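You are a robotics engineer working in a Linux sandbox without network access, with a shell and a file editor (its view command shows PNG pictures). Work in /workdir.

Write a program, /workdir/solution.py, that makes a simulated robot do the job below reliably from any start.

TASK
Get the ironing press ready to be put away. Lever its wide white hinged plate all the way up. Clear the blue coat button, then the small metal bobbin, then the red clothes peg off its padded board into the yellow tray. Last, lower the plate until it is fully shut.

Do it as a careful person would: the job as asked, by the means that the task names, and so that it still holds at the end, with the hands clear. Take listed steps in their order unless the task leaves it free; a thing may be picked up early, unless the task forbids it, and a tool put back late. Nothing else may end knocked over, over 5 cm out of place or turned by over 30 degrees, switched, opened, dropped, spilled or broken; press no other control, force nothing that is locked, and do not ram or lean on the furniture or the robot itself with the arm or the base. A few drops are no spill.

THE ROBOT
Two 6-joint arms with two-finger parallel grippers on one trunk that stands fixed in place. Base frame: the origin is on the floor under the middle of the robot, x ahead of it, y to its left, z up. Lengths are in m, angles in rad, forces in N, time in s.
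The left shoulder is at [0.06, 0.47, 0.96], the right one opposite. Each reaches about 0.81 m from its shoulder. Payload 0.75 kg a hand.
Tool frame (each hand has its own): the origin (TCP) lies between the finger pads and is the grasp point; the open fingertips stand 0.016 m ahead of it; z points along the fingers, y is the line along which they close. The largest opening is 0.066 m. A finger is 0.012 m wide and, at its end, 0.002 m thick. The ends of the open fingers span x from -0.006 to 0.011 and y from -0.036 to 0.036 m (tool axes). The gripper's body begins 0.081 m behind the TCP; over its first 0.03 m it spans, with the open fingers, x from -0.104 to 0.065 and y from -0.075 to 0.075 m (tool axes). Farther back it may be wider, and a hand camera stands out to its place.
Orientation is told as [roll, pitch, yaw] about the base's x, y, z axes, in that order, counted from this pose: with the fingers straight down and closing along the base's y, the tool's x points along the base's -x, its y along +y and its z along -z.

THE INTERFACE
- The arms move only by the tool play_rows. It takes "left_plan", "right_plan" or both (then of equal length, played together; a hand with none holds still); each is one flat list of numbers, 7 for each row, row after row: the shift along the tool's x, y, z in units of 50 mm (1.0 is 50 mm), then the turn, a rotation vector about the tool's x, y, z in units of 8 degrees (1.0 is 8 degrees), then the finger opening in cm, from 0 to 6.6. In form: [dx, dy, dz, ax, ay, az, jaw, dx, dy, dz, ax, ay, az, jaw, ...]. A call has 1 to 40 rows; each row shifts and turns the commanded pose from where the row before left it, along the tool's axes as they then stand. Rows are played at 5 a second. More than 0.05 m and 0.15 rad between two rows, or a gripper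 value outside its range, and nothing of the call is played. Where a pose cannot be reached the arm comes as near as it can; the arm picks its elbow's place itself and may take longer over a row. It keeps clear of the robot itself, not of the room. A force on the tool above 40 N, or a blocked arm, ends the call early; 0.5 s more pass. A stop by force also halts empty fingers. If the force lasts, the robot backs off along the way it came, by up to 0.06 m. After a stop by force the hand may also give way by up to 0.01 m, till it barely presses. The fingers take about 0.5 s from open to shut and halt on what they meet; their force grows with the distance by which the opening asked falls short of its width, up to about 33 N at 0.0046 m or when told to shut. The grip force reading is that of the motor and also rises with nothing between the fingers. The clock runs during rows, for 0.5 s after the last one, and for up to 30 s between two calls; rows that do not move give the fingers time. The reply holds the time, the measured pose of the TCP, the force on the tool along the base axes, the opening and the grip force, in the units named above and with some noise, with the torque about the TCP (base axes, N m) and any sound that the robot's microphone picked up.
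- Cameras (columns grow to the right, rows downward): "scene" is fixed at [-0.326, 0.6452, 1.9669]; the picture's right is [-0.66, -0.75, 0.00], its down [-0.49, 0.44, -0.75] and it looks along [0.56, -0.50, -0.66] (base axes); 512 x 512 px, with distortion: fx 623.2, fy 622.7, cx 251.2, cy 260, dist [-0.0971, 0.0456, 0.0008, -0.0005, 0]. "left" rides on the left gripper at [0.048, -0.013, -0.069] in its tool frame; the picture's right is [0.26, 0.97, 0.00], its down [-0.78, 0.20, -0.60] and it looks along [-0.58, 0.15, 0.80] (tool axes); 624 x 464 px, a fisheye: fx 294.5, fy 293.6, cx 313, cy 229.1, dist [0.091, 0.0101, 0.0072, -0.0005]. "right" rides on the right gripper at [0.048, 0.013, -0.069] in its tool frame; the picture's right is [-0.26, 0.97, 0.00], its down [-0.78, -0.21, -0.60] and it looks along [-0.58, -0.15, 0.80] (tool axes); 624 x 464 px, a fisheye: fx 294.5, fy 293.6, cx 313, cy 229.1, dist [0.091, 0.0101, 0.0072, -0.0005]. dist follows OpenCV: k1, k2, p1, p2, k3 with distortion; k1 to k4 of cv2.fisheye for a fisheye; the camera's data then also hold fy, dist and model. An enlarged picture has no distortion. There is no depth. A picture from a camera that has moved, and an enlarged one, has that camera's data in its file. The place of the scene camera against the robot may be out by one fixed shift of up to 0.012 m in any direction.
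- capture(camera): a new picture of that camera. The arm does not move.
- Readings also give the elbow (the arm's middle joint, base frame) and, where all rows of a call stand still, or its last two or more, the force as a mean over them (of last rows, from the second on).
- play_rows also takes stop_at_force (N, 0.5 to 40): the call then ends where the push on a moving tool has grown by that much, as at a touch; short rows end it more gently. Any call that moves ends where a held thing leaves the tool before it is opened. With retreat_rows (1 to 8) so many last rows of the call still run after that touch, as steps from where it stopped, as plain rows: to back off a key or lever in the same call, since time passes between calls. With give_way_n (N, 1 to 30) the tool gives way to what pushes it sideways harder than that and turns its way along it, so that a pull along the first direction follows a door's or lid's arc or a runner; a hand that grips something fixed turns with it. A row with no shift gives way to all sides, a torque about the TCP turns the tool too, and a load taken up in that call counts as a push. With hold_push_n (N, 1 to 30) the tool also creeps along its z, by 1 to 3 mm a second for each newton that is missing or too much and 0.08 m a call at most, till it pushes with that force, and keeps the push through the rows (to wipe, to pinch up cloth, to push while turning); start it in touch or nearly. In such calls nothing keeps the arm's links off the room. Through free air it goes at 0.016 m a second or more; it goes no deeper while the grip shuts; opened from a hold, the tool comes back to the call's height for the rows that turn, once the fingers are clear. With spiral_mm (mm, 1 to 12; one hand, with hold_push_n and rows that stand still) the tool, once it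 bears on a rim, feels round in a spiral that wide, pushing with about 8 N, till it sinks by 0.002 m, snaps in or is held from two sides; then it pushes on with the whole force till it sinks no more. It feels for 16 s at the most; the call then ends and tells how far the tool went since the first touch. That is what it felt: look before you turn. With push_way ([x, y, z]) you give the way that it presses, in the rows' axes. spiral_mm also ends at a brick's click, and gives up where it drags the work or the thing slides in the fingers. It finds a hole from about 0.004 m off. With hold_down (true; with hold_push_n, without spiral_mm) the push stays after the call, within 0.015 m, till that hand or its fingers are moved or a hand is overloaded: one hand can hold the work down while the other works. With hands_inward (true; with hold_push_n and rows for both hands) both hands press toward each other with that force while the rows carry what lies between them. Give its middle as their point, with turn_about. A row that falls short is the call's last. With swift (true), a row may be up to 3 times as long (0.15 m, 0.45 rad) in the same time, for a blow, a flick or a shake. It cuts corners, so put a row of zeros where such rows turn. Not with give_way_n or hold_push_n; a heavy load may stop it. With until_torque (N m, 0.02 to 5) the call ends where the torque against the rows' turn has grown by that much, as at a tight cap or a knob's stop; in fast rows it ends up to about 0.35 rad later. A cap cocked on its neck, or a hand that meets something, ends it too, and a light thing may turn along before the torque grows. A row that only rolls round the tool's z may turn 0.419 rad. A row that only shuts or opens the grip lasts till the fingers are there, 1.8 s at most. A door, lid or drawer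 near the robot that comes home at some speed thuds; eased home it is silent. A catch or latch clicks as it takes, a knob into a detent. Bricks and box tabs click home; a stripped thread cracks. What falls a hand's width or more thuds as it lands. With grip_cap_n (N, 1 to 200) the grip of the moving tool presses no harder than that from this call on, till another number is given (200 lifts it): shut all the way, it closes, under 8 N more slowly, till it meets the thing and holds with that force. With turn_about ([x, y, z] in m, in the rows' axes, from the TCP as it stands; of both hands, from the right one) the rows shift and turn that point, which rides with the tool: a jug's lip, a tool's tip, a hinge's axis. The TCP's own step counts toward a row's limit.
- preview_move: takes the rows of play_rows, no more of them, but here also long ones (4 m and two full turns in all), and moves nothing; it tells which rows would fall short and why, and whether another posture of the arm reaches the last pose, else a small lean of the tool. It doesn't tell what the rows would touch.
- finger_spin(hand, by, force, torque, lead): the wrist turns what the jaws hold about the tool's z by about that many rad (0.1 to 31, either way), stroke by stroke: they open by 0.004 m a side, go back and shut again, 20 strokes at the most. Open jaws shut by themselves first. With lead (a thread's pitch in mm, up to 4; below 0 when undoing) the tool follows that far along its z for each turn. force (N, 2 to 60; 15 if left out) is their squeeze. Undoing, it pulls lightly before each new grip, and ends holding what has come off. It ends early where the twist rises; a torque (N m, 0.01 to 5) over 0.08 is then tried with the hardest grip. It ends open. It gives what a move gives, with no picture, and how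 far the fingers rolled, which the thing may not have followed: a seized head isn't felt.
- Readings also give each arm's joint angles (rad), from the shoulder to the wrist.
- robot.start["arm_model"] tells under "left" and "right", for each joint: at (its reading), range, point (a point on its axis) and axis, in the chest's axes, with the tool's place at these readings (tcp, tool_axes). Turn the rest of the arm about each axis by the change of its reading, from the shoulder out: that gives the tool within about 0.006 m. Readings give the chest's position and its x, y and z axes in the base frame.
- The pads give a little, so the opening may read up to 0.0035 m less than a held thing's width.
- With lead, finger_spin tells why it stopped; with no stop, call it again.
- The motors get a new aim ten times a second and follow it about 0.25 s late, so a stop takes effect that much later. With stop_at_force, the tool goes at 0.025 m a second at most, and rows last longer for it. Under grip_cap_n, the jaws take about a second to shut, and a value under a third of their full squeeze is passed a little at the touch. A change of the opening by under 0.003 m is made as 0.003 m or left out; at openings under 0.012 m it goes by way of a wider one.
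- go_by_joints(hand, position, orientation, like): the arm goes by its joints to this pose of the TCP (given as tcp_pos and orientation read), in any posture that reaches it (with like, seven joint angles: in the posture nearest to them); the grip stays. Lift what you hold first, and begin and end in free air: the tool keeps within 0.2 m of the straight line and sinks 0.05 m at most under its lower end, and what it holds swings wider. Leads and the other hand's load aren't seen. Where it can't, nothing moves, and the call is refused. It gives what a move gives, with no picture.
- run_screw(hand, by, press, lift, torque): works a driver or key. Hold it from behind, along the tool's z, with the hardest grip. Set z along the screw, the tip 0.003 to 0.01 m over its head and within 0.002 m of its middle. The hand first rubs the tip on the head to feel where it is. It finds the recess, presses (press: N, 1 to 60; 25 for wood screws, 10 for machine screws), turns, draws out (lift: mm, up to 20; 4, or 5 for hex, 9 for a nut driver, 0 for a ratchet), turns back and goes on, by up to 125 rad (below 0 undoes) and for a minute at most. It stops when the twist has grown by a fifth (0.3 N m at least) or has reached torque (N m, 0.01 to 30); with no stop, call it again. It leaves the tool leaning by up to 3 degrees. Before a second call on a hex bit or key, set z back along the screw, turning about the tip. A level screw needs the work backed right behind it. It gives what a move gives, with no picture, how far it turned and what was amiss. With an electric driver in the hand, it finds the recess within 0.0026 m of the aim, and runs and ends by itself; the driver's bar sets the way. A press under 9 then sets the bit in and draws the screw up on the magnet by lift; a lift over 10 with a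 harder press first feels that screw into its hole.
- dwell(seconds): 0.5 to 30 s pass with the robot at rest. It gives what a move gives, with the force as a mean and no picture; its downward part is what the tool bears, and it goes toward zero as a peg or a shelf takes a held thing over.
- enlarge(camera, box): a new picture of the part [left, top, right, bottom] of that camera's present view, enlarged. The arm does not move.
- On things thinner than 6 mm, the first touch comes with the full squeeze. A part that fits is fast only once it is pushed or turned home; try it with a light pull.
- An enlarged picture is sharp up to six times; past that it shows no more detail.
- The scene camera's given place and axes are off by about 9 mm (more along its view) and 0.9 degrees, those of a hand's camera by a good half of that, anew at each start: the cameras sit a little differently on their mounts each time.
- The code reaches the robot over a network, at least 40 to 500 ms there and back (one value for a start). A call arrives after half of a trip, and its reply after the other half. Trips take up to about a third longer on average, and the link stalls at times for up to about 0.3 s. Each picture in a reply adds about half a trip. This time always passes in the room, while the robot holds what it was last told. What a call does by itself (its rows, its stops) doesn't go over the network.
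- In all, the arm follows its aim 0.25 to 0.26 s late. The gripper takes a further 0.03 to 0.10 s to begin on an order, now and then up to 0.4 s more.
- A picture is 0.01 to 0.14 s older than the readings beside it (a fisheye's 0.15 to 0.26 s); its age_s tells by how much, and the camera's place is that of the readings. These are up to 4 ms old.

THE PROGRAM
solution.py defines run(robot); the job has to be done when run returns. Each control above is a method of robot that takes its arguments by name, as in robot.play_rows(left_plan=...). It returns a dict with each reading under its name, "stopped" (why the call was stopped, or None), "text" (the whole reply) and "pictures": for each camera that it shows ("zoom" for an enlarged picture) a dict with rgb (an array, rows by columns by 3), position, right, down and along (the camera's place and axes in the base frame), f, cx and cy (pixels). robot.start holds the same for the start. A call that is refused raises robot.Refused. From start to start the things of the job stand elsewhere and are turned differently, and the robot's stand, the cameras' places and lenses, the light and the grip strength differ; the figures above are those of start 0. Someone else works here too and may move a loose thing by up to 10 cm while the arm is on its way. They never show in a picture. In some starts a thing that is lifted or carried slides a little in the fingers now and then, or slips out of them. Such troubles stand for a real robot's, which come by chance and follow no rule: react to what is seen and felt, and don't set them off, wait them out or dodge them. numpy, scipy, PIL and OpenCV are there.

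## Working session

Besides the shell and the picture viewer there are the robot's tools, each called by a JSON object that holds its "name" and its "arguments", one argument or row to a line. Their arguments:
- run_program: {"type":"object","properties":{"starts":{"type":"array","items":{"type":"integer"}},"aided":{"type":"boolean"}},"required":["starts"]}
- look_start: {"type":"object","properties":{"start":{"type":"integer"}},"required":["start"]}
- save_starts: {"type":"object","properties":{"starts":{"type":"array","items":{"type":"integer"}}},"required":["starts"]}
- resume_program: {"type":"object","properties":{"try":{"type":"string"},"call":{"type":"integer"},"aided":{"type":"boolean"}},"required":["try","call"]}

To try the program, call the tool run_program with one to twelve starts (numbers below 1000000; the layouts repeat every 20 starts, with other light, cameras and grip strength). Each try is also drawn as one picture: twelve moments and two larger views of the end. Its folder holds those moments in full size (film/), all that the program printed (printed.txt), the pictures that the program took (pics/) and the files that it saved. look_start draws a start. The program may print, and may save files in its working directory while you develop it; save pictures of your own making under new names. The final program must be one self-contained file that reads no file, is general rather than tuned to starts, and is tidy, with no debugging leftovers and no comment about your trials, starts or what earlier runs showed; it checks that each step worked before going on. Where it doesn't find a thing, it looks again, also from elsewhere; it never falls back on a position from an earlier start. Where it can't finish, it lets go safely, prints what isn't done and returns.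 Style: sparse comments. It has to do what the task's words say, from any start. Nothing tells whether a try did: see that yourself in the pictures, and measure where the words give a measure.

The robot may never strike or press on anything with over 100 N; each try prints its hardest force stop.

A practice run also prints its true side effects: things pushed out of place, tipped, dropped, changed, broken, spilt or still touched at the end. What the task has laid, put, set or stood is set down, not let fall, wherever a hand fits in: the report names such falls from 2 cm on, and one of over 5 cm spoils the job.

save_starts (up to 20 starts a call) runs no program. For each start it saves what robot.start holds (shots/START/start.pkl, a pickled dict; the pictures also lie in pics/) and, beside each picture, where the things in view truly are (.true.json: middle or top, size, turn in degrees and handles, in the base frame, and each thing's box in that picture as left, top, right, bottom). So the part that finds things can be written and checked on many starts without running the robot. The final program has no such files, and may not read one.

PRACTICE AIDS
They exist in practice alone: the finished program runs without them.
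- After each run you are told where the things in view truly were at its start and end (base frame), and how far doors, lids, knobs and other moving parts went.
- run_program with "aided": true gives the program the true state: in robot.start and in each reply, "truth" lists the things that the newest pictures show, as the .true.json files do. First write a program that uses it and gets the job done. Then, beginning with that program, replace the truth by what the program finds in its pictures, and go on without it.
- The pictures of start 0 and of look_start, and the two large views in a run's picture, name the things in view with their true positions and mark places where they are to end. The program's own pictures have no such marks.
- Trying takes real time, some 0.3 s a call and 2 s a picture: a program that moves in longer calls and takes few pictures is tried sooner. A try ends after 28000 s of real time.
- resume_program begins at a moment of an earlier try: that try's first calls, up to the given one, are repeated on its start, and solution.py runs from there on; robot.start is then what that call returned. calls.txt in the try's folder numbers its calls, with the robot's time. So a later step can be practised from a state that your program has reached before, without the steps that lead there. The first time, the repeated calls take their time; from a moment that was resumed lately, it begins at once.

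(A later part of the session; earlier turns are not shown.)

```bash
cd /workdir; cat src/z_run.py; cat src/d_arm.py; cat dev/inject.py dev/binj.sh
```

```text
def survey(robot, arms):
    """Find the press and how far it is open, and calibrate both arms on it."""
    firsts = [arm.view(robot.start["pictures"][arm.hand]) for arm in arms]
    for height, inward in ((1.2, 35), (1.26, 35), (1.26, 22), (1.15, 35), (1.2, 48)):
        views = []
        for arm, first in zip(arms, firsts):
            stand_back(arm, height, inward * DEG)
            views.append(arm.view())
            arm.mount = views[-1].mount = fit_mount([first, views[-1]])
        press = search_press(views)
        if press is None:
            continue
        press.angle = plate_angle(views, press, -3 * DEG, PLATE_TRAVEL + 5 * DEG)
        print('press', press.origin * 1000, '%.1f' % (press.yaw / DEG), press.angle and '%.1f' % (press.angle / DEG), arms[0].mount[:3] * 1000)  #dbg
        if press.angle is not None:
            for arm, view in zip(arms, views):
                arm.calibrate(view, press)
            return press
    raise Trouble("the press was not found")


def run(robot):
    arms = left, right = Arm(robot, "left"), Arm(robot, "right")
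    to_do = ["raise the plate"] + ["put the %s into the tray" % kind.name for kind in LOOSE] + ["shut the plate"]
    try:
        press = survey(robot, arms)
        lever, clearer = Lever(right, left, press), Clearer(arms, press)
        lever.open()
        to_do.pop(0)
        for kind in LOOSE:
            clearer.stow(kind)
            to_do.pop(0)
        clearer.confirm()
        for arm in arms:
            stand_back(arm)
        lever.shut()
        print("Done: the button, the bobbin and the peg are in the tray, and the press is shut.")
    except (Trouble, robot.Refused) as trouble:
        print("Stopped because %s. Not done: %s." % (trouble, "; ".join(to_do)))
FRICTION_LAG, MOST_LAG = np.array([0.005, 0.013, 0.008, 0.003, 0.007, 0.005]), 0.04
SOFTNESS = 1 / np.array([150, 125, 300, 70, 110, np.inf])
BIAS_SPREAD = np.r_[[0.02, 0.012, 0.012], [0.8 * DEG] * 3, np.array([1.2, 0.8, 0.8, 2.2, 2.2, 2.2]) * DEG]
BIAS_DRIFT = np.r_[[0.002] * 3, [0.6 * DEG] * 3, np.zeros(6)]
VIEW_SLACK = np.r_[[0.0005] * 3, [0.15 * DEG] * 3]


def difference(goal, pose):
    return np.r_[goal[0] - pose[0], rotvec(goal[1] @ pose[1].T)]


def nudged(pose, twist):
    return pose[0] + twist[:3], rot(twist[3:]) @ pose[1]


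def shifted(pose, shift):
    return pose[0] + shift, pose[1]


class Joints:
    """Kinematics of one arm."""

    def __init__(self, start, hand):
        model = start["arm_model"][hand]
        chest, axes = np.array(start["chest position"]), np.array(start["chest axes"])
        self.used = np.ptp(model["range"], axis=1) > 0.1
        self.zero, self.range = np.array(model["at"])[self.used], np.array(model["range"])[self.used]
        self.points = np.array(model["point"])[self.used] @ axes + chest
        self.axes = unit(np.array(model["axis"])[self.used] @ axes)
        self.tool = np.array(model["tcp"]) @ axes + chest, (np.array(model["tool_axes"]) @ axes).T
        self.reach = np.linalg.norm(self.points[[2, 4]] - self.points[[1, 2]], axis=1).sum()

    def chain(self, angles):
        """The tool's pose, and a point on each joint's axis with its direction."""
        turn, shift, points, axes = np.eye(3), np.zeros(3), [], []
        for point, axis, own in zip(self.points, self.axes, rot(self.axes * (angles - self.zero)[:, None])):
            points.append(turn @ point + shift)
            axes.append(turn @ axis)
            shift, turn = shift + turn @ (point - own @ point), turn @ own
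        return (turn @ self.tool[0] + shift, turn @ self.tool[1]), np.array(points), np.array(axes)

    def forward(self, angles):
        """The tool's pose and Jacobian."""
        pose, points, axes = self.chain(angles)
        return pose, np.vstack([np.cross(axes, pose[0] - points).T, axes.T])

    def solve(self, pose, angles):
        """Joint angles for a pose, and by how much they miss it."""
        weight = np.r_[1, 1, 1, 0.2, 0.2, 0.2]
        for _ in range(40):
            reached, jacobian = self.forward(angles)
            miss, jacobian = difference(pose, reached) * weight, jacobian * weight[:, None]
            if np.linalg.norm(miss) < 3e-5:
                break
            step = jacobian.T @ np.linalg.solve(jacobian @ jacobian.T + 1e-4 * np.eye(6), miss)
            angles = np.clip(angles + step * min(1, 0.3 / abs(step).max()), *self.range.T)
        return angles, np.linalg.norm(miss)


class Arm:
    """One arm. Poses are true ones unless they are called read.

    The two differ by a bias (a shift, a turn of the tool, an offset of each joint), kept in a Kalman filter.
    """

    def __init__(self, robot, hand):
        self.robot, self.hand, self.joints = robot, hand, Joints(robot.start, hand)
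        self.side = 1 if hand == "left" else -1
        self.mount, self.bias, self.doubt = np.zeros(6), np.zeros(12), np.diag(BIAS_SPREAD ** 2)
        self.lag = np.array([-FRICTION_LAG, FRICTION_LAG])
        self.jaw = OPEN
        self.take(robot.start)
        self.aim, self.learnt_at = self.read, self.angles

    def take(self, reply):
        self.read, self.width = read_pose(reply, self.hand), reply[self.hand + "_width"]
        self.force = np.array(reply[self.hand + "_contact_force"])
        self.angles = self.joints.solve(self.read, np.array(reply[self.hand + "_joint angles"])[self.joints.used])[0]

    def effect(self, angles):
        """The matrix that makes the tool's error out of the bias."""
        pose, jacobian = self.joints.forward(angles)
        return np.hstack([np.eye(6), np.vstack([jacobian[:3], pose[1].T @ jacobian[3:]])])

    @property
    def error(self):
        return self.effect(self.angles) @ self.bias

    @property
    def pose(self):
        return true_pose(self.read, self.error)

    @property
    def empty(self):
        return self.width < 0.0015

    def as_read(self, pose, near=None):
        angles = self.angles if near is None else near
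        for _ in range(2):
            error = self.effect(angles) @ self.bias
            read = pose[0] - error[:3], pose[1] @ rot(-error[3:])
            angles = self.joints.solve(read, angles)[0]
        return read, angles

    def error_modes(self, slack):
        """Independent modes of the tool's unknown error here, and what each tells of the bias."""
        self.doubt += np.diag(BIAS_DRIFT ** 2) * min(np.linalg.norm(self.angles - self.learnt_at), 1.0)
        self.learnt_at, effect = self.angles, self.effect(self.angles)
        modes = np.linalg.cholesky(effect @ self.doubt @ effect.T + np.diag(slack ** 2))
        return modes, np.linalg.solve(modes, effect @ self.doubt).T

    def calibrate(self, view, press):
        """Learn from the board's outline in a view taken here."""
        modes, gain = self.error_modes(VIEW_SLACK)
        fit = fit_error(view, press, self.error, modes)
        if fit:
            self.bias += gain @ fit[0]
            self.doubt -= gain @ (np.eye(6) - fit[1]) @ gain.T
        return fit is not None

    def feel(self, way, distance, spread):
        """Learn from a touch that the tool lies this much farther along a direction."""
        modes, gain = self.error_modes(VIEW_SLACK * 0.1)
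        seen = way @ modes[:3]
        gain = gain @ seen / np.sqrt(seen @ seen + spread ** 2)
        self.bias += gain * distance / np.sqrt(seen @ seen + spread ** 2)
        self.doubt -= np.outer(gain, gain)

    def view(self, picture=None):
        picture = picture or self.robot.capture(camera=self.hand)["pictures"][self.hand]
        return View(picture, self.read, self.width, self.mount, self.error)

    def play(self, aims, step=0.03, rest=1, **limits):
        """Send the aim through these read poses; tell whether it got to the end."""
        rows, last = [], self.aim
        for aim in aims:
            twist = difference(aim, last)
            count = int(max(np.linalg.norm(twist[:3]) / step, np.linalg.norm(twist[3:]) / (3.5 * step))) + 1
            for _ in range(count):
                rows.append((np.r_[twist[:3] @ last[1] / 0.05, twist[3:] @ last[1] / (8 * DEG)] / count,
                             nudged(last, twist / count)))
                last = rows[-1][1]
        rows += [(np.zeros(6), last)] * rest
        for first in range(0, len(rows), 40):
            batch = rows[first:first + 40]
            plan = [float(value) for row, _ in batch for value in (*row, 100 * self.jaw)]
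            reply = self.robot.play_rows(**{self.hand + "_plan": plan}, **limits)
            self.take(reply)
            self.aim = batch[-1][1]
            if reply["stopped"] or "out of reach" in reply["text"]:
                self.aim = self.read
                return False
        return True

    def lead(self, most=MOST_LAG):
        """How far each joint's aim lies beyond the joint."""
        return np.clip(self.joints.solve(self.aim, self.angles)[0] - self.angles, -most, most)

    def review(self, planned, start, last):
        """After a free move, learn the joints' lag. If that is far from the plan, the robot has another aim."""
        if abs(self.lead(np.inf) - planned).max() < 0.05:
            lead, middle = self.lead(), self.lag.mean(0)
            ways = [lead < middle, lead > middle] & (abs(self.angles - last) > 0.004)
            self.lag += 0.5 * ways * (lead - self.lag)
        elif abs(self.angles - start).max() > 0.2:
            print('   RESYNC', self.hand, (self.lead(np.inf) - planned) * 1000)  #dbg
            self.aim = nudged(self.read, self.joints.forward(self.angles)[1] @ planned)

    def go(self, *poses, step=0.03, within=None, touch=False):
        """Move through poses, leading each joint by what its friction holds back."""
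        for attempt in range(4):
            aims, start, angles, lead = [], self.angles, self.angles, self.lead()
            back, forth = (np.minimum(self.lag[0], lead), np.maximum(self.lag[1], lead)) if attempt else self.lag
            for pose in poses:
                before, (goal, angles) = angles, self.as_read(pose, angles)
                lead = np.where(abs(angles - before) > 0.0015, np.where(angles > before, forth, back), lead)
                aims.append(nudged(goal, self.joints.forward(angles)[1] @ lead))
            if not self.play(aims, step):
                return False
            if not touch:
                self.review(lead, start, before)
            if within is None or np.linalg.norm(self.read[0] - goal[0]) < within:
                break
            poses = poses[-1:]
        return True

    def push(self, poses, forces):
        """Move through close poses while the tool exerts these forces."""
        turn = self.as_read(poses[-1])[1] - self.angles
        friction = self.lag.mean(0) + np.clip(turn / 0.01, -1, 1) * np.diff(self.lag, axis=0)[0] / 2
        angles, aims = self.angles, []
        for pose, force in zip(poses, forces):
            read, angles = self.as_read(pose, angles)
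            jacobian = self.joints.forward(angles)[1]
            aims.append(nudged(read, jacobian @ (friction + SOFTNESS * (force @ jacobian[:3]))))
        return self.play(aims, rest=0)

    def lowest_tip(self):
        tcp, axes = self.pose
        tips = [[x, y * self.width / 2, TIP_Z] for x in (TIP_NEAR, TIP_FAR) for y in (-1, 1)]
        return (tcp + tips @ axes.T)[:, 2].min()

    def touch_down(self, pose, level, tolerance):
        """Lower the fingertips onto the level that they should meet at this pose; tell whether they did.

        The aim sinks on the way the arm yields, so that the tips press straight down and drag nothing.
        """
        above = shifted(pose, 0.007 * Z)
        if not self.go(above, step=0.015, within=0.002) or np.linalg.norm(self.pose[0] - above[0]) > 0.009:
            print('      NOT ABOVE', (self.pose[0] - above[0]) * 1000, self.lead(1) * 1000)  #dbg
            return False
        jacobian = self.joints.forward(self.angles)[1]
        sink = jacobian @ (SOFTNESS * jacobian[2])
        via = [pose]
        for depth in (0.008, 0.014, 0.020):
            if not self.go(*via, nudged(pose, -depth * sink / sink[2]), step=0.005, touch=True):
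                return False
            print('      touch', depth, (self.pose[0] - pose[0]) * 1000, 'tip %.1f' % (1000 * (self.lowest_tip() - level)), self.force)  #dbg
            if self.pose[0][2] - pose[0][2] + depth > 0.005:
                return self.lowest_tip() - level < tolerance
            via = []
        return False

    def set_jaw(self, opening, **limits):
        self.jaw = opening
        for _ in range(4):
            before = self.width
            self.play([], rest=3, **limits)
            if abs(self.width - before) < 0.001 or abs(self.width - opening) < 0.001:
                break

    def heading_to(self, point):
        return np.arctan2(*(point - self.joints.points[1])[1::-1])

    def to_wrist(self, pose):
        """From the shoulder to the wrist."""
        hand = np.linalg.norm(self.joints.tool[0] - self.joints.points[4])
        return pose[0] - hand * pose[1][:, 2] - self.joints.points[1]




# dev only: the robot itself stages troubles so that the recovery can be tested
MODES = __MODES__
_rng, _plan = None, {}
_sds, _carry, _deliver = Clearer.set_down_stance, Clearer.carry, Clearer.deliver
def deliver(s, arm, kind, held):
    global _rng
    _rng = _rng or np.random.default_rng(int(abs(s.press.origin[0]) * 1e9) % 100000)
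    if kind.name not in _plan:
        _plan[kind.name] = _rng.choice(MODES); print('INJECT', kind.name, _plan[kind.name])
    s._kind = kind
    return _deliver(s, arm, kind, held)
def sds(s, arm, kind, held, place, failed):
    if _plan.get(kind.name) != 'deep': return _sds(s, arm, kind, held, place, failed)
    if place == IN_TRAY: return None
    _plan[kind.name] = None
    for reach in (0.10, 0.10, 0.10, 0.09, 0.08, 0.07):
        a = _rng.uniform(-50, 50) * DEG
        spot = held.point + reach * np.array([np.cos(a), np.sin(a), 0])
        ahead = arm.heading_to(spot)
        ch = [(Stance(spot, ahead + t, l), 80 * kind.size[0] * abs(l - held.lean) + (1 - np.cos(t)) / 2) for t in np.arange(-90, 91, 15) * DEG for l in LEANS if abs(l - held.lean) < 40 * DEG]
        st = s.scene.best_stance(arm, kind, BOARD, kind.size[1] + 0.004, ch, Thing(kind, np.zeros(3), 0.0).outline() @ leaning(0, held.lean) + bite(held.lean))
        print('INJECT spot', s.press.to_local(spot) * 1000, st is not None)
        if st: return st
    return _sds(s, arm, kind, held, place, failed)
def carry(s, arm, held, stance):
    if _plan.get(s._kind.name) == 'drop':
        _plan[s._kind.name] = None
        way = []; arm.go = lambda *p, **k: way.extend(p); _carry(s, arm, held, stance); del arm.go
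        i = _rng.integers(2, len(way))
        arm.go(*way[:i], nudged(way[i - 1], _rng.uniform(0.3, 1) * difference(way[i], way[i - 1])), step=0.02)
        print('INJECT drop at', s.press.to_local(arm.pose[0] + arm.pose[1] @ bite(stance.lean)) * 1000)
        arm.set_jaw(0.03); arm.set_jaw(0.0)
        return False
    return _carry(s, arm, held, stance)
Clearer.set_down_stance, Clearer.carry, Clearer.deliver = sds, carry, deliver
#!/bin/bash
cd /workdir; bash dev/build.sh dev; sed "s/__MODES__/$1/" dev/inject.py >> solution.py
```

```bash
cd /workdir; cat dev/data.py; cat dev/m2.py; ls runs/045_start90/pics | tail -30; sed -n 90,130p runs/045_start90/calls.txt | cut -c1-220; cat runs/045_start90/pics/116_left.json
```

```text
import sys, glob, pickle, time; sys.path.insert(0,'/workdir/dev')
import os; os.system('cat /workdir/src/*.py > /workdir/dev/sol.py')
from sol import *
np.set_printoptions(precision=1, suppress=True, linewidth=200)
def load(run):
    run=glob.glob('/workdir/runs/'+run)[0]; out={}; last=None
    for f in sorted(glob.glob(run+'/rec*.pkl')):
        n,kw,r=pickle.load(open(f,'rb')); i=int(f[-7:-4])
        if 'left_tcp_pos' in r: last=r
        def mk(h,pic):
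            v=View(pic,read_pose(last,h),last[h+'_width'],np.zeros(6),np.zeros(6)); v.hand=h; v.truth={t['name']:t for t in r.get('truth',[])}; v.rep=last; return v
        if n=='start':
            out['start']=r
            for h in ('left','right'):
                if h in r['pictures']: out[h]=mk(h,r['pictures'][h])
        elif n in('capture','enlarge') and kw['camera']!='scene': out[i]=mk(kw['camera'],list(r['pictures'].values())[0])
    return out
def show(ims,cols=3,w=None):
    ims=[np.clip(i,0,255).astype(np.uint8) for i in ims]
    if w: ims=[cv2.resize(i,(w,w*i.shape[0]//i.shape[1]),interpolation=cv2.INTER_AREA) for i in ims]
    H=max(i.shape[0] for i in ims); W=max(i.shape[1] for i in ims)
    ims=[np.pad(i,((0,H-i.shape[0]),(0,W-i.shape[1]),(0,0))) for i in ims]
    while len(ims)%cols: ims.append(np.zeros_like(ims[0]))
    cv2.imwrite('/workdir/pics/v.png',np.vstack([np.hstack(ims[i:i+cols]) for i in range(0,len(ims),cols)])[:,:,::-1])
def dots(im,uv,col=(255,0,255),r=1):
    for u in np.asarray(uv).reshape(-1,2):
        if abs(u).max()<5000: cv2.circle(im,(int(round(u[0]*4)),int(round(u[1]*4))),r*4,col,-1,cv2.LINE_AA,2)
S7=[1,2,3,5,7,8,10,11,14,16,18,19]
import cv2, glob, numpy as np, sys
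run, lo, n = sys.argv[1], int(sys.argv[2]), int(sys.argv[3])
fs=[f for f in sorted(glob.glob('/workdir/runs/%s/pics/*.png'%run)) if int(f.split('/')[-1][:3])>=lo][:n]
ims=[]
for f in fs:
    im=cv2.resize(cv2.imread(f),(312,232),interpolation=cv2.INTER_AREA); cv2.putText(im,f.split('/')[-1][:-4],(4,16),0,0.55,(0,255,255),2); ims.append(im)
while len(ims)%5: ims.append(0*ims[0])
cv2.imwrite('/workdir/pics/v.png',np.vstack([np.hstack(ims[i:i+5]) for i in range(0,len(ims),5)]))
061_left.json
061_left.png
063_left.json
063_left.png
071_left.json
071_left.png
074_left.json
074_left.png
080_left.json
080_left.png
087_left.json
087_left.png
095_left.json
095_left.png
107_left.json
107_left.png
110_left.json
110_left.png
112_left.json
112_left.png
116_left.json
116_left.png
118_left.json
118_left.png
120_left.json
120_left.png
123_left.json
123_left.png
126_right.json
126_right.png
90 145.1 s play_rows
91 145.3 s capture
92 147.9 s play_rows
93 150.3 s play_rows
94 150.5 s capture
95 153.8 s play_rows
96 153.9 s capture
97 157.5 s play_rows
98 157.7 s capture
99 160.9 s play_rows
100 161.1 s capture
101 164.5 s play_rows
102 167.6 s play_rows
103 167.8 s capture
{"position": [0.2693, 0.2579, 1.1144], "right": [0.3251, 0.9419, -0.0852], "down": [0.7134, -0.1851, 0.6758], "along": [0.6207, -0.2806, -0.7321], "f": 294.5, "cx": 313.0, "cy": 229.1, "fy": 293.6, "dist": [0.091, 0.0101, 0.0072, -0.0005], "model": "fisheye", "age_s": 0.218}
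```

```bash
cd /workdir; cat src/b_view.py | head -140; sed -n 1,60p src/c_press.py
```

```text
class View:
    """A hand camera's picture together with the tool pose it was taken from."""

    def __init__(self, picture, pose, opening, mount, error):
        self.picture, self.pose, self.opening = picture, pose, opening
        self.mount, self.error = mount.copy(), error.copy()
        self.rgb = picture["rgb"].astype(np.float32)
        self.focal = np.array([picture["f"], picture.get("fy", picture["f"])])
        self.centre = np.array([picture["cx"], picture["cy"]])
        self.dist = picture["dist"] if picture.get("model") == "fisheye" else None
        u, _, vt = np.linalg.svd(np.array([picture[k] for k in ("right", "down", "along")]).T)
        self.seat = pose[1].T @ (np.array(picture["position"]) - pose[0]), pose[1].T @ u @ vt

    def camera_in_tool(self, mount=None):
        mount = self.mount if mount is None else mount
        return self.seat[0] + mount[:3], rot(mount[3:]) @ self.seat[1]

    def camera(self, error=None):
        p, axes = true_pose(self.pose, self.error if error is None else error)
        place, turn = self.camera_in_tool()
        return p + axes @ place, axes @ turn

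    def project(self, points, camera=None):
        place, axes = camera or self.camera()
        q = (np.asarray(points) - place) @ axes
        if self.dist is None:
            return q[..., :2] / np.maximum(q[..., 2:], 1e-6) * self.focal + self.centre
        radius = np.linalg.norm(q[..., :2], axis=-1, keepdims=True) + 1e-12
        angle = np.minimum(np.arctan2(radius, q[..., 2:]), 1.5)
        return q[..., :2] / radius * self.bend(angle) * self.focal + self.centre

    def bend(self, angle):
        return angle * np.polyval([*self.dist[::-1], 1.0], angle ** 2)

    def free(self):
        """Mask of the pixels that show neither the fingers nor the lens's dark corners."""
        height, width = self.rgb.shape[:2]
        mask = np.ones((height, width), np.float32)
        if self.dist is not None:
            v, u = np.mgrid[:height, :width]
            mask[np.hypot(u - self.centre[0], v - self.centre[1]) > 1.2 * self.focal[0]] = 0
        for side in (-1, 1):
            hull = FINGER_HULL * [1, side, 1] + [0, side * self.opening / 2, 0]
            wires = np.concatenate([line(a, hull, 8).reshape(-1, 3) for a in hull[:, None] + 0 * hull])
            pixels = np.clip(self.project(wires, self.camera_in_tool()), -3000, 3000)
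            cv2.fillConvexPoly(mask, cv2.convexHull(pixels.astype(np.int32)), 0)
        return cv2.erode(mask, np.ones((5, 5), np.uint8), borderValue=0)


FINGER_HULL = np.array([
    [TIP_NEAR, 0, TIP_Z], [TIP_FAR, 0, TIP_Z], [TIP_NEAR, 0.0015, TIP_Z],
    [-0.027, 0.006, -0.048], [0.0135, 0.029, -0.032], [0.022, 0.004, -0.048],
    [0.0, 0.05, -0.048], [-0.015, 0.02, -0.068], [0.02, 0.03, -0.068]])


def sample(image, pixels):
    pixels = np.asarray(pixels, np.float32)
    flat = pixels.reshape(-1, pixels.shape[-2], 2)
    values = cv2.remap(image, flat[..., 0], flat[..., 1], cv2.INTER_LINEAR)
    return values.reshape(pixels.shape[:-1] + image.shape[2:])


def blueness(rgb):
    return np.log((rgb[..., 2] + 8) / (rgb[..., 0] + 8))


def grey(rgb):
    return rgb.mean(-1)


def find_edges(view, points, normals, reach, accept, camera=None, free=None, side=3.0):
    """Search across an expected outline; return the edge pixels, their normals and which count."""
    pixels = view.project(points, camera)
    across = unit(view.project(points + 1e-4 * normals, camera) - pixels)
    along = across[:, ::-1] * [1, -1]
    steps = np.arange(-reach - side, reach + side + 0.1, 0.5)
    track = pixels[:, None] + steps[:, None] * across[:, None]
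    colours = np.mean([sample(view.rgb, track + k * along[:, None]) for k in (-2, -1, 0, 1, 2)], 0)
    colours = cv2.GaussianBlur(colours, (7, 1), 1.0)
    n = int(2 * side)
    inside, outside = colours[:, :-2 * n], colours[:, 2 * n:]
    slope = (colours[:, n + 1:1 - n] - colours[:, n - 1:-1 - n]) * unit(outside - inside)
    score = np.maximum(slope.sum(-1), 0) * accept(inside, outside)
    visible = sample(np.ones(view.rgb.shape[:2], np.float32) if free is None else free, track) > 0.99
    score *= visible[:, :-2 * n] & visible[:, 2 * n:]
    rows = np.arange(len(points))
    best = np.clip((score * (1 - 0.3 * (steps[n:-n] / reach) ** 2)).argmax(1), 1, score.shape[1] - 2)
    before, peak, after = (score[rows, best + k] for k in (-1, 0, 1))
    good = (peak > 3) & (before > 0) & (after > 0) & (peak >= np.maximum(before, after))
    shift = 0.25 * (before - after) / np.minimum(before - 2 * peak + after, -1e-6)
    offset = steps[n:-n][best] + np.clip(shift, -0.25, 0.25)
    return pixels + offset[:, None] * across, across, good


def misfit(view, points, edges, camera):
    pixels, across, good = edges
    return ((view.project(points, camera) - pixels) * across).sum(1)[good]


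def solve(residuals, guess, prior, spread, scale):
    """Least squares on softened pixel residuals with a Gaussian prior: the solution and its covariance."""
    def total(x):
        r = residuals(x) / scale
        return np.r_[np.sign(r) * np.sqrt(np.log1p(r * r)) * 0.6, (x - prior) / spread]
    fit = least_squares(total, guess, x_scale=spread, max_nfev=25)
    return fit.x, np.linalg.inv(fit.jac.T @ fit.jac)


def finger_outline(view):
    """Points and normals of the fingertips' silhouette, in the tool frame."""
    near, far, core = np.array([[TIP_NEAR, 0, TIP_Z], [TIP_FAR, 0, TIP_Z], [0.002, 0.004, 0]]) + Y * view.opening / 2
    inner, outer = np.array([-0.382, 0.098, -1]), np.array([0.124, 0.584, -1])
    edges = ((near - 0.002 * X, far + 0.002 * X), (far + 0.002 * inner, far + 0.02 * inner),
             (near + 0.0015 * Y + 0.002 * outer, near + 0.0015 * Y + 0.018 * outer))
    points, normals = [], []
    for flip, (a, b) in itertools.product(([1, -1, 1], [1, 1, 1]), edges):
        points.append(line(a, b, 10) * flip)
        normal = unit(np.cross((b - a) * flip, a * flip - view.seat[0]))
        normals.append(np.tile(normal * np.sign(normal @ ((a - core) * flip)), (10, 1)))
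    return np.concatenate(points), np.concatenate(normals)


def guess_mount(views, outlines):
    """The shift of the camera that puts both fingers' outlines where dark meets light."""
    shifts, contrast = block([-0.02] * 3, [0.02] * 3, 0.002), 0
    for view, (points, normals) in zip(views, outlines):
        light = np.log(grey(view.rgb) + 20)
        inside, outside = (sample(light, view.project(points + gap * normals - shifts[:, None], view.seat))
                           for gap in (-0.0015, 0.0015))
        contrast = contrast + np.tanh(outside - inside).mean(1)
    return shifts[contrast.argmax()]


def fit_mount(views):
    """Where the camera truly sits on its gripper, from the outlines of the fingertips."""
    def against_light(inside, outside):
        return (grey(inside) < 110) & (grey(outside) > 1.25 * grey(inside) + 15)

    outlines = [finger_outline(view) for view in views]
    mount = np.r_[guess_mount(views, outlines), 0, 0, 0]
SIDE_POINTS = 60, 40, 40, 40  # front, left, right and back of the board


def guess_press(views, heights):
    """Coarse pose of the board at one of these heights: a bluish oblong with less blue before it and at both ends."""
    step, w = 0.008, BOARD_Y
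    strips = [(0, 0.04, -w, w), (0, 0.1, -w, 0.04 - w), (0, 0.1, w - 0.04, w),
              (-0.05, -0.01, -w, w), (0, 0.1, -w - 0.04, -w), (0, 0.1, w, w + 0.04)]
    layers = [np.dstack([np.clip(blueness(v.rgb), -0.25, 0.3), np.ones(v.rgb.shape[:2])]) * v.free()[..., None]
              for v in views]
    grid = level_grid(np.arange(0.0, 1.0, step), np.arange(-0.9, 0.9, step))
    best = (0.3, None)
    for height in heights:
        for yaw in np.arange(-24, 25, 6) * DEG:
            points = Press(Z * height, yaw).to_base(grid)
            score = 0
            for view, layer in zip(views, layers):
                sums = cv2.integral(sample(layer, view.project(points)))
                means = np.array([strip_mean(sums, np.round(np.array(strip) / step).astype(int)) for strip in strips])
                score = score + np.tanh(np.nan_to_num(means[:3] - means[3:]) / 0.15).mean(0) / len(views)
            i = np.unravel_index(score.argmax(), score.shape)
            if score[i] > best[0]:
                best = (score[i], Press(points[i] + rot(Z * yaw) @ X * BOARD_X, yaw, AJAR))
    return best[1]


def strip_mean(sums, strip):
    """Mean of the seen values in a box of these offsets around every cell of an integral image."""
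    rows, columns = (np.clip(np.arange(n - 1) + ends[:, None], 0, n - 1)
                     for n, ends in zip(sums.shape, strip.reshape(2, 2)))
    band = sums[rows[1]] - sums[rows[0]]
    total, seen = np.moveaxis(band[:, columns[1]] - band[:, columns[0]], -1, 0)
    return np.where(seen > 0.25 * np.prod(strip[1::2] - strip[::2]), total / np.maximum(seen, 1), np.nan)


def hidden_by_plate(press, eye, points):
    """Which points the shoe and its hood hide, or nearly hide, from the eye."""
    a, b = press.to_plate(eye, press.angle), press.to_plate(points, press.angle)
    along = np.where(abs(b - a) < 1e-9, 1e-9, b - a)
    low, high = (PLATE_LOW - 0.008 - a) / along, (PLATE_HIGH + 0.008 - a) / along
    enter, leave = np.minimum(low, high).max(-1), np.maximum(low, high).min(-1)
    return (enter < leave) & (enter < 1) & (leave > 0)


def board_outline(press, eye):
    """Points and normals of the rounded board's silhouette, in the press's frame."""
    seen_from = press.to_local(eye)
    x, y = BOARD_X - BOARD_ROUND, BOARD_Y - BOARD_ROUND
    points, normals = [], []
    sides = (([-x, -y, 0], [-x, y, 0], -X), ([-x, y, 0], [x, y, 0], Y),
             ([-x, -y, 0], [x, -y, 0], -Y), ([x, -y, 0], [x, y, 0], X))
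    for (a, b, out), count in zip(sides, SIDE_POINTS):
        core = line(a, b, count + 4)[2:-2] - BOARD_ROUND * Z
        if (seen_from - core[0]) @ out > BOARD_ROUND:
            core[:, 2] = BOARD_ROUND - BOARD_THICK
        normal = unit(np.cross(np.subtract(b, a), core - seen_from))
        normal *= np.sign(normal @ out)[:, None]
        points.append(core + BOARD_ROUND * normal)
        normals.append(normal)
    return np.concatenate(points), np.concatenate(normals)
```

```bash
cd /workdir; cat dev/build.sh; cat dev/wrap.py; python - <<'E'
import cv2,numpy as np
ims=[cv2.imread('runs/045_start90/pics/%s.png'%n) for n in ('107_left','110_left','112_left','116_left','118_left','120_left')]
cv2.imwrite('pics/v.png',np.vstack([np.hstack(ims[:3]),np.hstack(ims[3:])]))
E
```

```text
#!/bin/bash
# usage: build.sh [dev]  -> solution.py
cd /workdir
cat src/*.py > dev/sol.py
if [ "$1" = "dev" ]; then cat dev/sol.py dev/wrap.py > solution.py; else grep -v '#dbg$' dev/sol.py | cat -s > /tmp/s.py; grep -v '#dbg$' dev/sol.py > solution.py; fi


import pickle, time
np.set_printoptions(precision=1, suppress=True, linewidth=220)
class Log:
    def __init__(s, robot):
        s.r = robot; s.start = robot.start; s.Refused = robot.Refused; s.n = 0; s.truth = {}; s.save('start', {}, robot.start)
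    def save(s, name, kw, rep):
        s.truth.update({t['name']: t for t in rep.get('truth', [])}); s.last = rep
        pickle.dump((name, kw, rep), open('rec%03d.pkl' % s.n, 'wb')); s.n += 1
    def __getattr__(s, name):
        def call(**kw):
            rep = getattr(s.r, name)(**kw); s.save(name, kw, rep)
            if rep.get('stopped') or 'out of reach' in rep['text']: print('  [%d] STOP'%(s.n-1), rep.get('stopped') or 'reach')
            return rep
        return call
import builtins, sys
_p = builtins.print
_f = open("log.txt", "w")
def print(*a, **k): _p(*a, **k, file=_f, flush=True)
if 'run' in globals():
    _run = run
    def run(robot): _run(Log(robot))
```

View /workdir/pics/v.png

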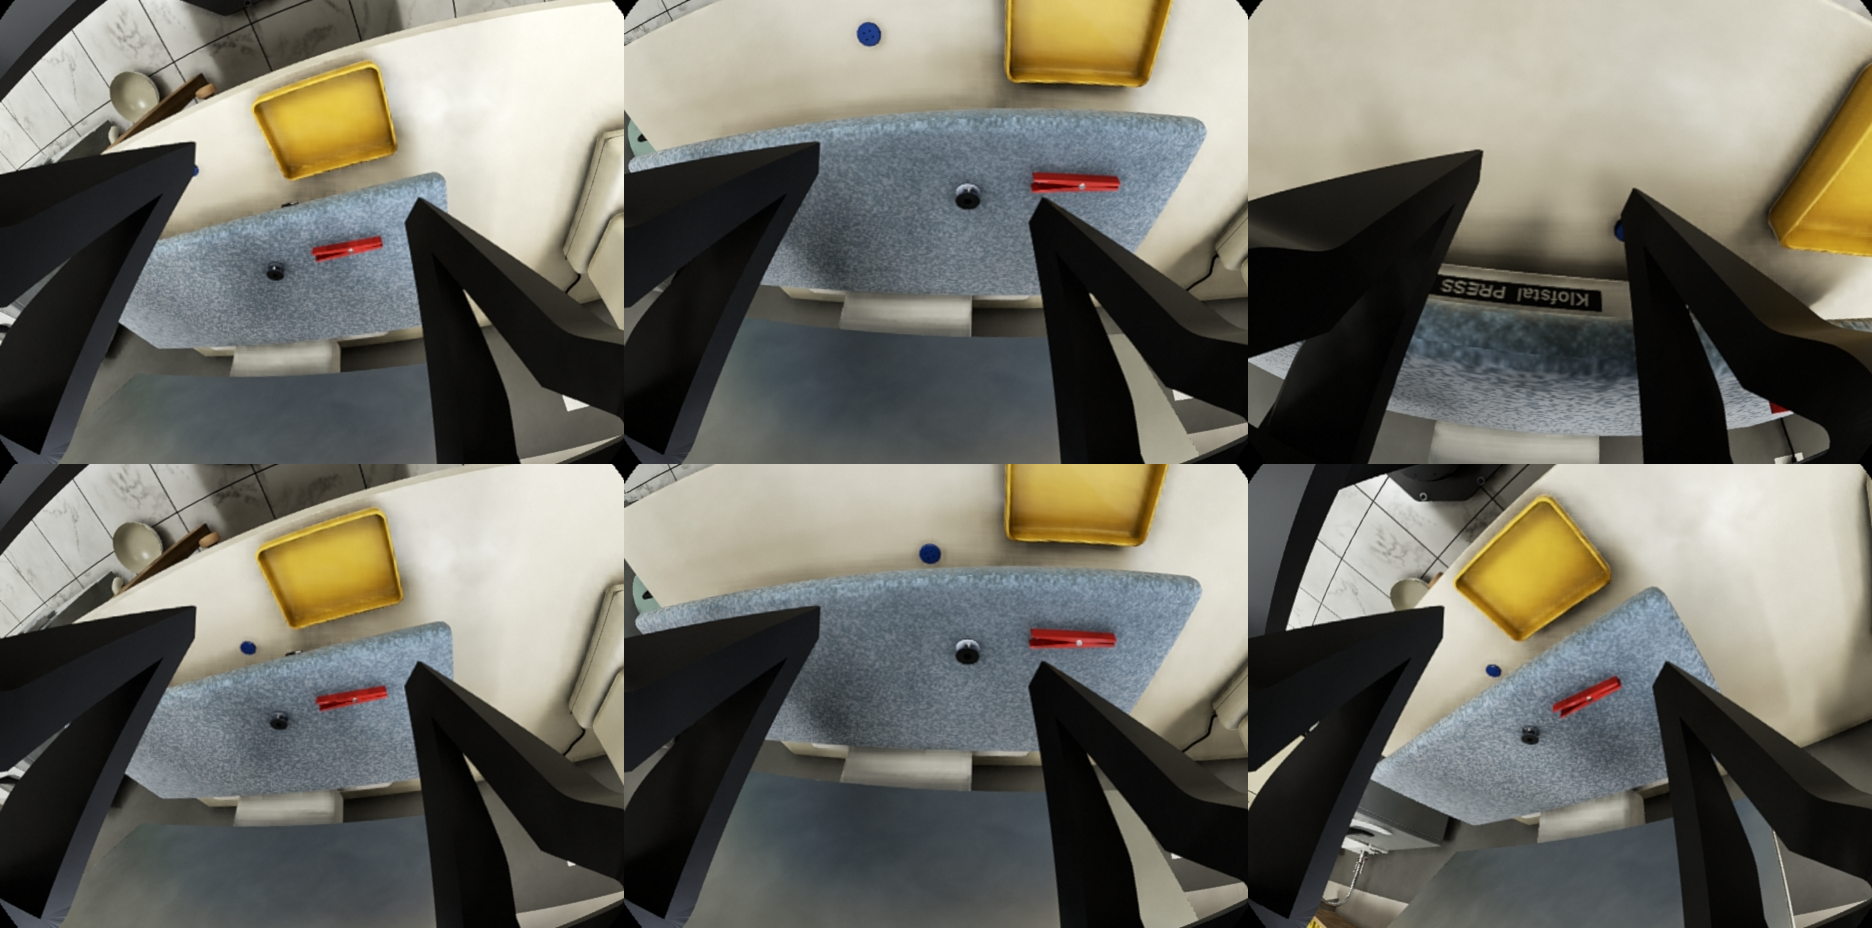

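{"name": "save_starts", "arguments": {
  "starts": [90]
}}

```text
shots/90: start.pkl, pics/000_scene.true.json, pics/000_right.true.json, pics/000_left.true.json
```

```bash
cd /workdir; cat src/a_geom.py; sed -n 60,220p src/c_press.py
```

```text
"""Open the ironing press, clear its board into the tray, and shut it again."""
import itertools
from collections import namedtuple
from copy import copy

import cv2
import numpy as np
from scipy.optimize import least_squares
from scipy.spatial.transform import Rotation

DEG = np.pi / 180
X, Y, Z = np.eye(3)
TOOL_DOWN = np.diag([-1.0, 1.0, -1.0])

# Fingertips in the tool frame.
TIP_Z, TIP_NEAR, TIP_FAR = 0.016, 0.0075, -0.0025
OPEN = 0.066
TOOL_ERROR = np.array([0.005, 0.005, 0.005, 1.6 * DEG, 1.8 * DEG, 2.6 * DEG])

# The press in its own frame: origin in the middle of the board's top, x towards the hinge.
BOARD_X, BOARD_Y, BOARD_THICK, BOARD_ROUND = 0.14, 0.30, 0.022, 0.008
HINGE = np.array([0.18, 0.0, 0.065])
TABLE_Z = -0.085
PLATE_TRAVEL = 60 * DEG
AJAR = 25 * DEG  # assumed for what the plate hides, until its angle is measured

# The plate as it lies when shut, from the hinge.
BAR = np.array([-0.3646, 0.0, -0.032])
BAR_HALF = 0.10
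PLATE_LOW, PLATE_HIGH = np.array([-0.32, -0.30, -0.065]), np.array([-0.04, 0.30, -0.012])
SHOE_DROOP = 1 * DEG


class Trouble(Exception):
    pass


def unit(v):
    v = np.asarray(v, float)
    return v / (np.linalg.norm(v, axis=-1, keepdims=True) + 1e-12)


def rot(vector):
    return Rotation.from_rotvec(vector).as_matrix()


def rotvec(matrix):
    return Rotation.from_matrix(matrix).as_rotvec()


def line(a, b, count):
    return np.linspace(np.asarray(a, float), np.asarray(b, float), count)


def level_grid(xs, ys, height=0.0):
    return np.stack(np.meshgrid(xs, ys, [height], indexing="ij"), -1)[:, :, 0]


def block(low, high, step):
    """Points that fill a box."""
    grid = np.meshgrid(*[np.linspace(a, b, int((b - a) / step) + 2) for a, b in zip(low, high)])
    return np.stack(grid, -1).reshape(-1, 3)


def leaning(heading, lean):
    """Tool axes with the fingers down, leaning towards heading."""
    return rot(Z * heading) @ rot(-Y * lean) @ TOOL_DOWN


def read_pose(reply, hand):
    turn = Rotation.from_euler("xyz", reply[hand + "_orientation"]).as_matrix()
    return np.array(reply[hand + "_tcp_pos"], float), turn @ TOOL_DOWN


def true_pose(pose, error):
    """A read pose corrected by a shift (base axes) and a turn (tool axes)."""
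    return pose[0] + error[:3], pose[1] @ rot(error[3:])


def box_distance(points, low, high):
    """Distance from a box, below zero inside it."""
    beyond = np.maximum(low - points, points - high)
    return np.linalg.norm(np.maximum(beyond, 0), axis=-1) + np.minimum(beyond.max(-1), 0)


class Frame:
    """A level frame."""

    def __init__(self, origin, yaw):
        self.origin, self.yaw, self.axes = np.array(origin, float), yaw, rot(Z * yaw)

    def to_base(self, points):
        return np.asarray(points) @ self.axes.T + self.origin

    def to_local(self, points):
        return (np.asarray(points) - self.origin) @ self.axes


class Press(Frame):
    def __init__(self, origin, yaw, angle=None):
        super().__init__(origin, yaw)
        self.angle = angle

    def from_plate(self, points, angle):
        return self.to_base(np.asarray(points) @ rot(Y * angle).T + HINGE)

    def to_plate(self, points, angle):
        return (self.to_local(points) - HINGE) @ rot(Y * angle)

    def tangent(self, angle):
        """The way the bar goes as the plate opens."""
        return self.axes @ rot(Y * angle) @ unit(np.cross(Y, BAR))

    def angle_at(self, bar_point):
        arm = self.to_local(bar_point) - HINGE
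        return np.arctan2(arm[2], -arm[0]) - np.arctan2(BAR[2], -BAR[0])


    return np.concatenate(points), np.concatenate(normals)


def leaves_board(inside, outside):
    return (blueness(inside) - blueness(outside) > 0.06) & (grey(outside) > 0.5 * grey(inside))


def board_edges(view, press, reach, free):
    eye = view.camera()[0]
    points, normals = board_outline(press, eye)
    placed = press.to_base(points)
    pixels, across, good = find_edges(view, placed, normals @ press.axes.T, reach, leaves_board, free=free)
    return points, (pixels, across, good & ~hidden_by_plate(press, eye, placed))


def fit_press(views, press):
    """Fit the board's pose together with each view's tool error."""
    masks = [view.free() for view in views]
    prior = np.concatenate([press.origin, [press.yaw]] + [view.error for view in views])
    spread = np.concatenate([[0.05, 0.05, 0.05, 0.2]] + [TOOL_ERROR] * len(views))
    x = prior
    for reach, scale in ((30, 8), (16, 3), (8, 1), (4, 0.6)):
        found = [board_edges(view, press, reach, mask) for view, mask in zip(views, masks)]

        def residuals(x):
            trial = Press(x[:3], x[3])
            return np.concatenate([misfit(view, trial.to_base(points), edges, view.camera(error))
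                                   for view, (points, edges), error in zip(views, found, x[4:].reshape(-1, 6))])
        x = solve(residuals, x, prior, spread, scale)[0]
        press = Press(x[:3], x[3], press.angle)
        for view, error in zip(views, x[4:].reshape(-1, 6)):
            view.error = error
    return press


def agreement(view, press):
    """The shares of the board's front and two ends where a view shows an edge with cloth inside it."""
    free = view.free()
    points, (pixels, across, good) = board_edges(view, press, 5, free)
    expected = view.project(press.to_base(points))
    in_sight = (sample(free, expected) > 0.99) & ~hidden_by_plate(press, view.camera()[0], press.to_base(points))
    inside = sample(blueness(cv2.blur(view.rgb, (3, 3))), view.project(press.to_base(points * [0.9, 0.94, 0])))
    on_cloth = inside > np.median(inside[:SIDE_POINTS[0]]) - 0.15
    agrees = good & on_cloth & (abs(((expected - pixels) * across).sum(1)) < 1.5)
    agreement.d = np.median(inside[60:100][in_sight[60:100]]) - np.median(inside[:60])  #dbg
    sides = np.split(np.arange(len(points)), np.cumsum(SIDE_POINTS))[:3]
    return [np.sum((agrees & in_sight)[side]) / max(in_sight[side].sum(), 8) for side in sides]


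def search_press(views):
    """Fit from guesses at several heights. One view must confirm both ends, as the near ones fit any height."""
    best = (0.55, None, views)
    for low in np.arange(0.72, 1.0, 0.06):
        guess, trials = guess_press(views, low + np.array([0, 0.02, 0.04])), [copy(view) for view in views]
        if guess is None:
            continue
        press = fit_press(trials, guess)
        shares = np.array([agreement(view, press) for view in trials])
        print('   guess', guess.origin * 1000, press.origin * 1000, '%.2f' % agreement.d, shares.ravel() * 100)  #dbg
        if (shares > 0.55).all(1).any() and shares.mean() > best[0]:
            best = shares.mean(), press, trials
    for view, trial in zip(views, best[2]):
        view.error = trial.error
    return best[1]


def fit_error(view, press, prior, modes):
    """How much of each mode of tool error the board's outline shows, with the covariance; None if it doesn't fit."""
    free, amounts = view.free(), np.linalg.solve(modes, view.error - prior)
    first = np.clip(800 * np.linalg.norm(modes[3:]), 10, 30)
    for reach, scale in ((first, first / 4), (8, 2), (4, 0.7)):
        points, edges = board_edges(view, press, reach, free)

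        def residuals(trial):
            return misfit(view, press.to_base(points), edges, view.camera(prior + modes @ trial))
        amounts, covariance = solve(residuals, amounts, 0, np.ones(6), scale)
        view.error = prior + modes @ amounts
    fit_error.n = np.sum(abs(residuals(amounts)) < 1), np.linalg.norm(amounts)  #dbg
    if np.sum(abs(residuals(amounts)) < 1) < 20 or np.linalg.norm(amounts) > 5:
        view.error = prior
        return None
    return amounts, covariance


def tipping(view, press):
    """By how much the board's front edge shows the press to be tipped back over its rear foot."""
    points, (pixels, across, good) = board_edges(view, press, 10, view.free())
    front = pixels, across, good & (np.arange(len(points)) < SIDE_POINTS[0])
    foot = HINGE * X + TABLE_Z * Z
    level, tipped = (misfit(view, press.to_base((points - foot) @ rot(Y * turn).T + foot), front, None)
                     for turn in (0, DEG))
    return DEG * np.median(level / (level - tipped)) if len(level) > 10 else 0.0


def board_cover(view, press):
    """A function that tells how much of the board looks covered though a given plate would leave it bare."""
    grid = np.meshgrid(np.linspace(-0.12, 0.12, 13), np.linspace(-0.25, 0.25, 9), [0])
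    points = press.to_base(np.stack(grid, -1).reshape(-1, 3))
    pixels, eye = view.project(points), view.camera()[0]
    blue = sample(blueness(cv2.blur(view.rgb, (5, 5))), pixels)
    covered = (blue < np.percentile(blue, 80) - 0.15) & (sample(view.free(), pixels) > 0.99)
    return lambda trial: np.mean(covered & ~hidden_by_plate(trial, eye, points))


def plate_angle(views, press, low, high):
    """The plate's angle between two bounds, or None: its front shows a metal strip, a dark gap and the white hood."""
    angles = np.arange(low, high, 0.1 * DEG)
    heights = np.array([-0.077, -0.067, -0.059, -0.048, -0.040, -0.035, -0.030, -0.025])
    front = np.stack(np.broadcast_arrays(PLATE_LOW[0] + 0.003 * (heights[:, None] > -0.05),
                                         np.linspace(-0.27, 0.27, 40), heights[:, None]), -1)
    total, weight = 0, 1e-6
    for view in views:
        wrongly_bare = board_cover(view, press)
        pixels = view.project([press.from_plate(front, angle) for angle in angles])
        seen = (sample(view.free(), pixels) > 0.99).all(1)
        lights = sample(cv2.GaussianBlur(np.log(grey(view.rgb) + 20), (0, 0), 0.6), pixels)
        below, strip, gap, hood = lights[:, :2].max(1), lights[:, 2], lights[:, 3], lights[:, 4:].min(1)
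        eye = np.array([press.to_plate(view.camera()[0], angle) for angle in angles]) - PLATE_LOW
        from_below = np.clip(4 * eye[:, 2:] / eye[:, :1] - 0.5, 0, 1)
        fits_below = np.tanh(2 * (strip - below)) + np.tanh(2 * (hood - below))
        fits_above = np.tanh(hood - gap) + np.tanh(2 * (hood - below)) / 2 + np.tanh(2 * (strip - gap)) / 4
        fits = from_below * fits_below + (1 - from_below) * fits_above
        wrong = np.array([wrongly_bare(Press(press.origin, press.yaw, angle)) for angle in angles])
        fits -= 4 * (wrong - wrong.min())[:, None]
        total, weight = total + (seen * fits).sum(1), weight + np.maximum(seen.sum(1), 8)
    score = total / weight
    plate_angle.score = score  #dbg
    best = score.argmax()
    return angles[best] + SHOE_DROOP * from_below[best, 0] if score[best] > 0.4 else None
```

```bash
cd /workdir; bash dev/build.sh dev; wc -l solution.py
```

```text
1515 solution.py
```

{"name": "run_program", "arguments": {
  "starts": [90],
  "aided": true
}}

```text
start 90: the program ran to its end; ended at 302 s after 183 calls; force stops 0; side effects: none; picture: runs/047_start90/film.png
truly, at the start (base frame, m): ironing press plate middle [0.59, 0.01, 0.998], turned to 25.0 degrees (shut 0.0, open 60.0); coat button middle [0.52, 0.03, 0.887], turned 90.0 degrees; battery tray middle [0.39, 0.21, 0.811], turned 90.0 degrees; empty bobbin middle [0.51, 0.11, 0.891], turned 90.0 degrees; clothes peg middle [0.495, 0.2, 0.89], turned 90.0 degrees; sewing machine stitch dial middle [0.548, 0.58, 1.0], turned to 0.0 degrees (shut 0.0, open 180.0); sewing machine handwheel middle [0.62, 0.518, 1.02], turned to 0.0 degrees (shut 0.0, open 360.0); red thread spool middle [0.64, 0.58, 1.106], turned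 90.0 degrees; sewing machine run switch middle [0.547, 0.58, 0.905], turned to -0.0 degrees (shut 0.0, open 50.0); bobbin winder spindle middle [0.63, 0.7, 1.083], turned to 0.0 degrees (shut 0.0, open 360.0); sewing machine winder switch middle [0.62, 0.76, 1.093], turned to -0.0 degrees (shut 0.0, open 50.0)
truly, at the end (base frame, m): ironing press plate middle [0.586, 0.01, 0.921], turned to -0.0 degrees (shut 0.0, open 60.0); coat button middle [0.397, 0.197, 0.806], turned 125.0 degrees; battery tray middle [0.377, 0.217, 0.811], turned 90.0 degrees; empty bobbin middle [0.4, 0.243, 0.81], turned 118.0 degrees; clothes peg middle [0.367, 0.209, 0.809], turned 110.0 degrees; ironing press heat dial middle [0.477, 0.14, 0.834], turned to 0.0 degrees (shut 0.0, open 180.0)
truly, parts that move: ironing press plate turns from 0 (shut) to 60 (open) degrees: 25 at the start, -0 to 60 on the way, -0 at the end; sewing machine stitch dial turns from 0 (shut) to 180 (open) degrees: 0 at the start, 0 to 0 on the way, 0 at the end; sewing machine handwheel turns from 0 (shut) to 360 (open) degrees: 0 at the start, 0 to 0 on the way, 0 at the end; sewing machine run switch turns from 0 (shut) to 50 (open) degrees: -0 at the start, -0 to -0 on the way, -0 at the end; bobbin winder spindle turns from 0 (shut) to 360 (open) degrees: 0 at the start, 0 to 0 on the way, 0 at the end; sewing machine winder switch turns from 0 (shut) to 50 (open) degrees: -0 at the start, -0 to -0 on the way, -0 at the end; ironing press heating shoe turns from -2 (shut) to 2 (open) degrees: 0.7 at the start, -0 to 1.3 on the way, -0 at the end; ironing press heat dial turns from 0 (shut) to 180 (open) degrees: 0 at the start, 0 to 0 on the way, 0 at the end
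```

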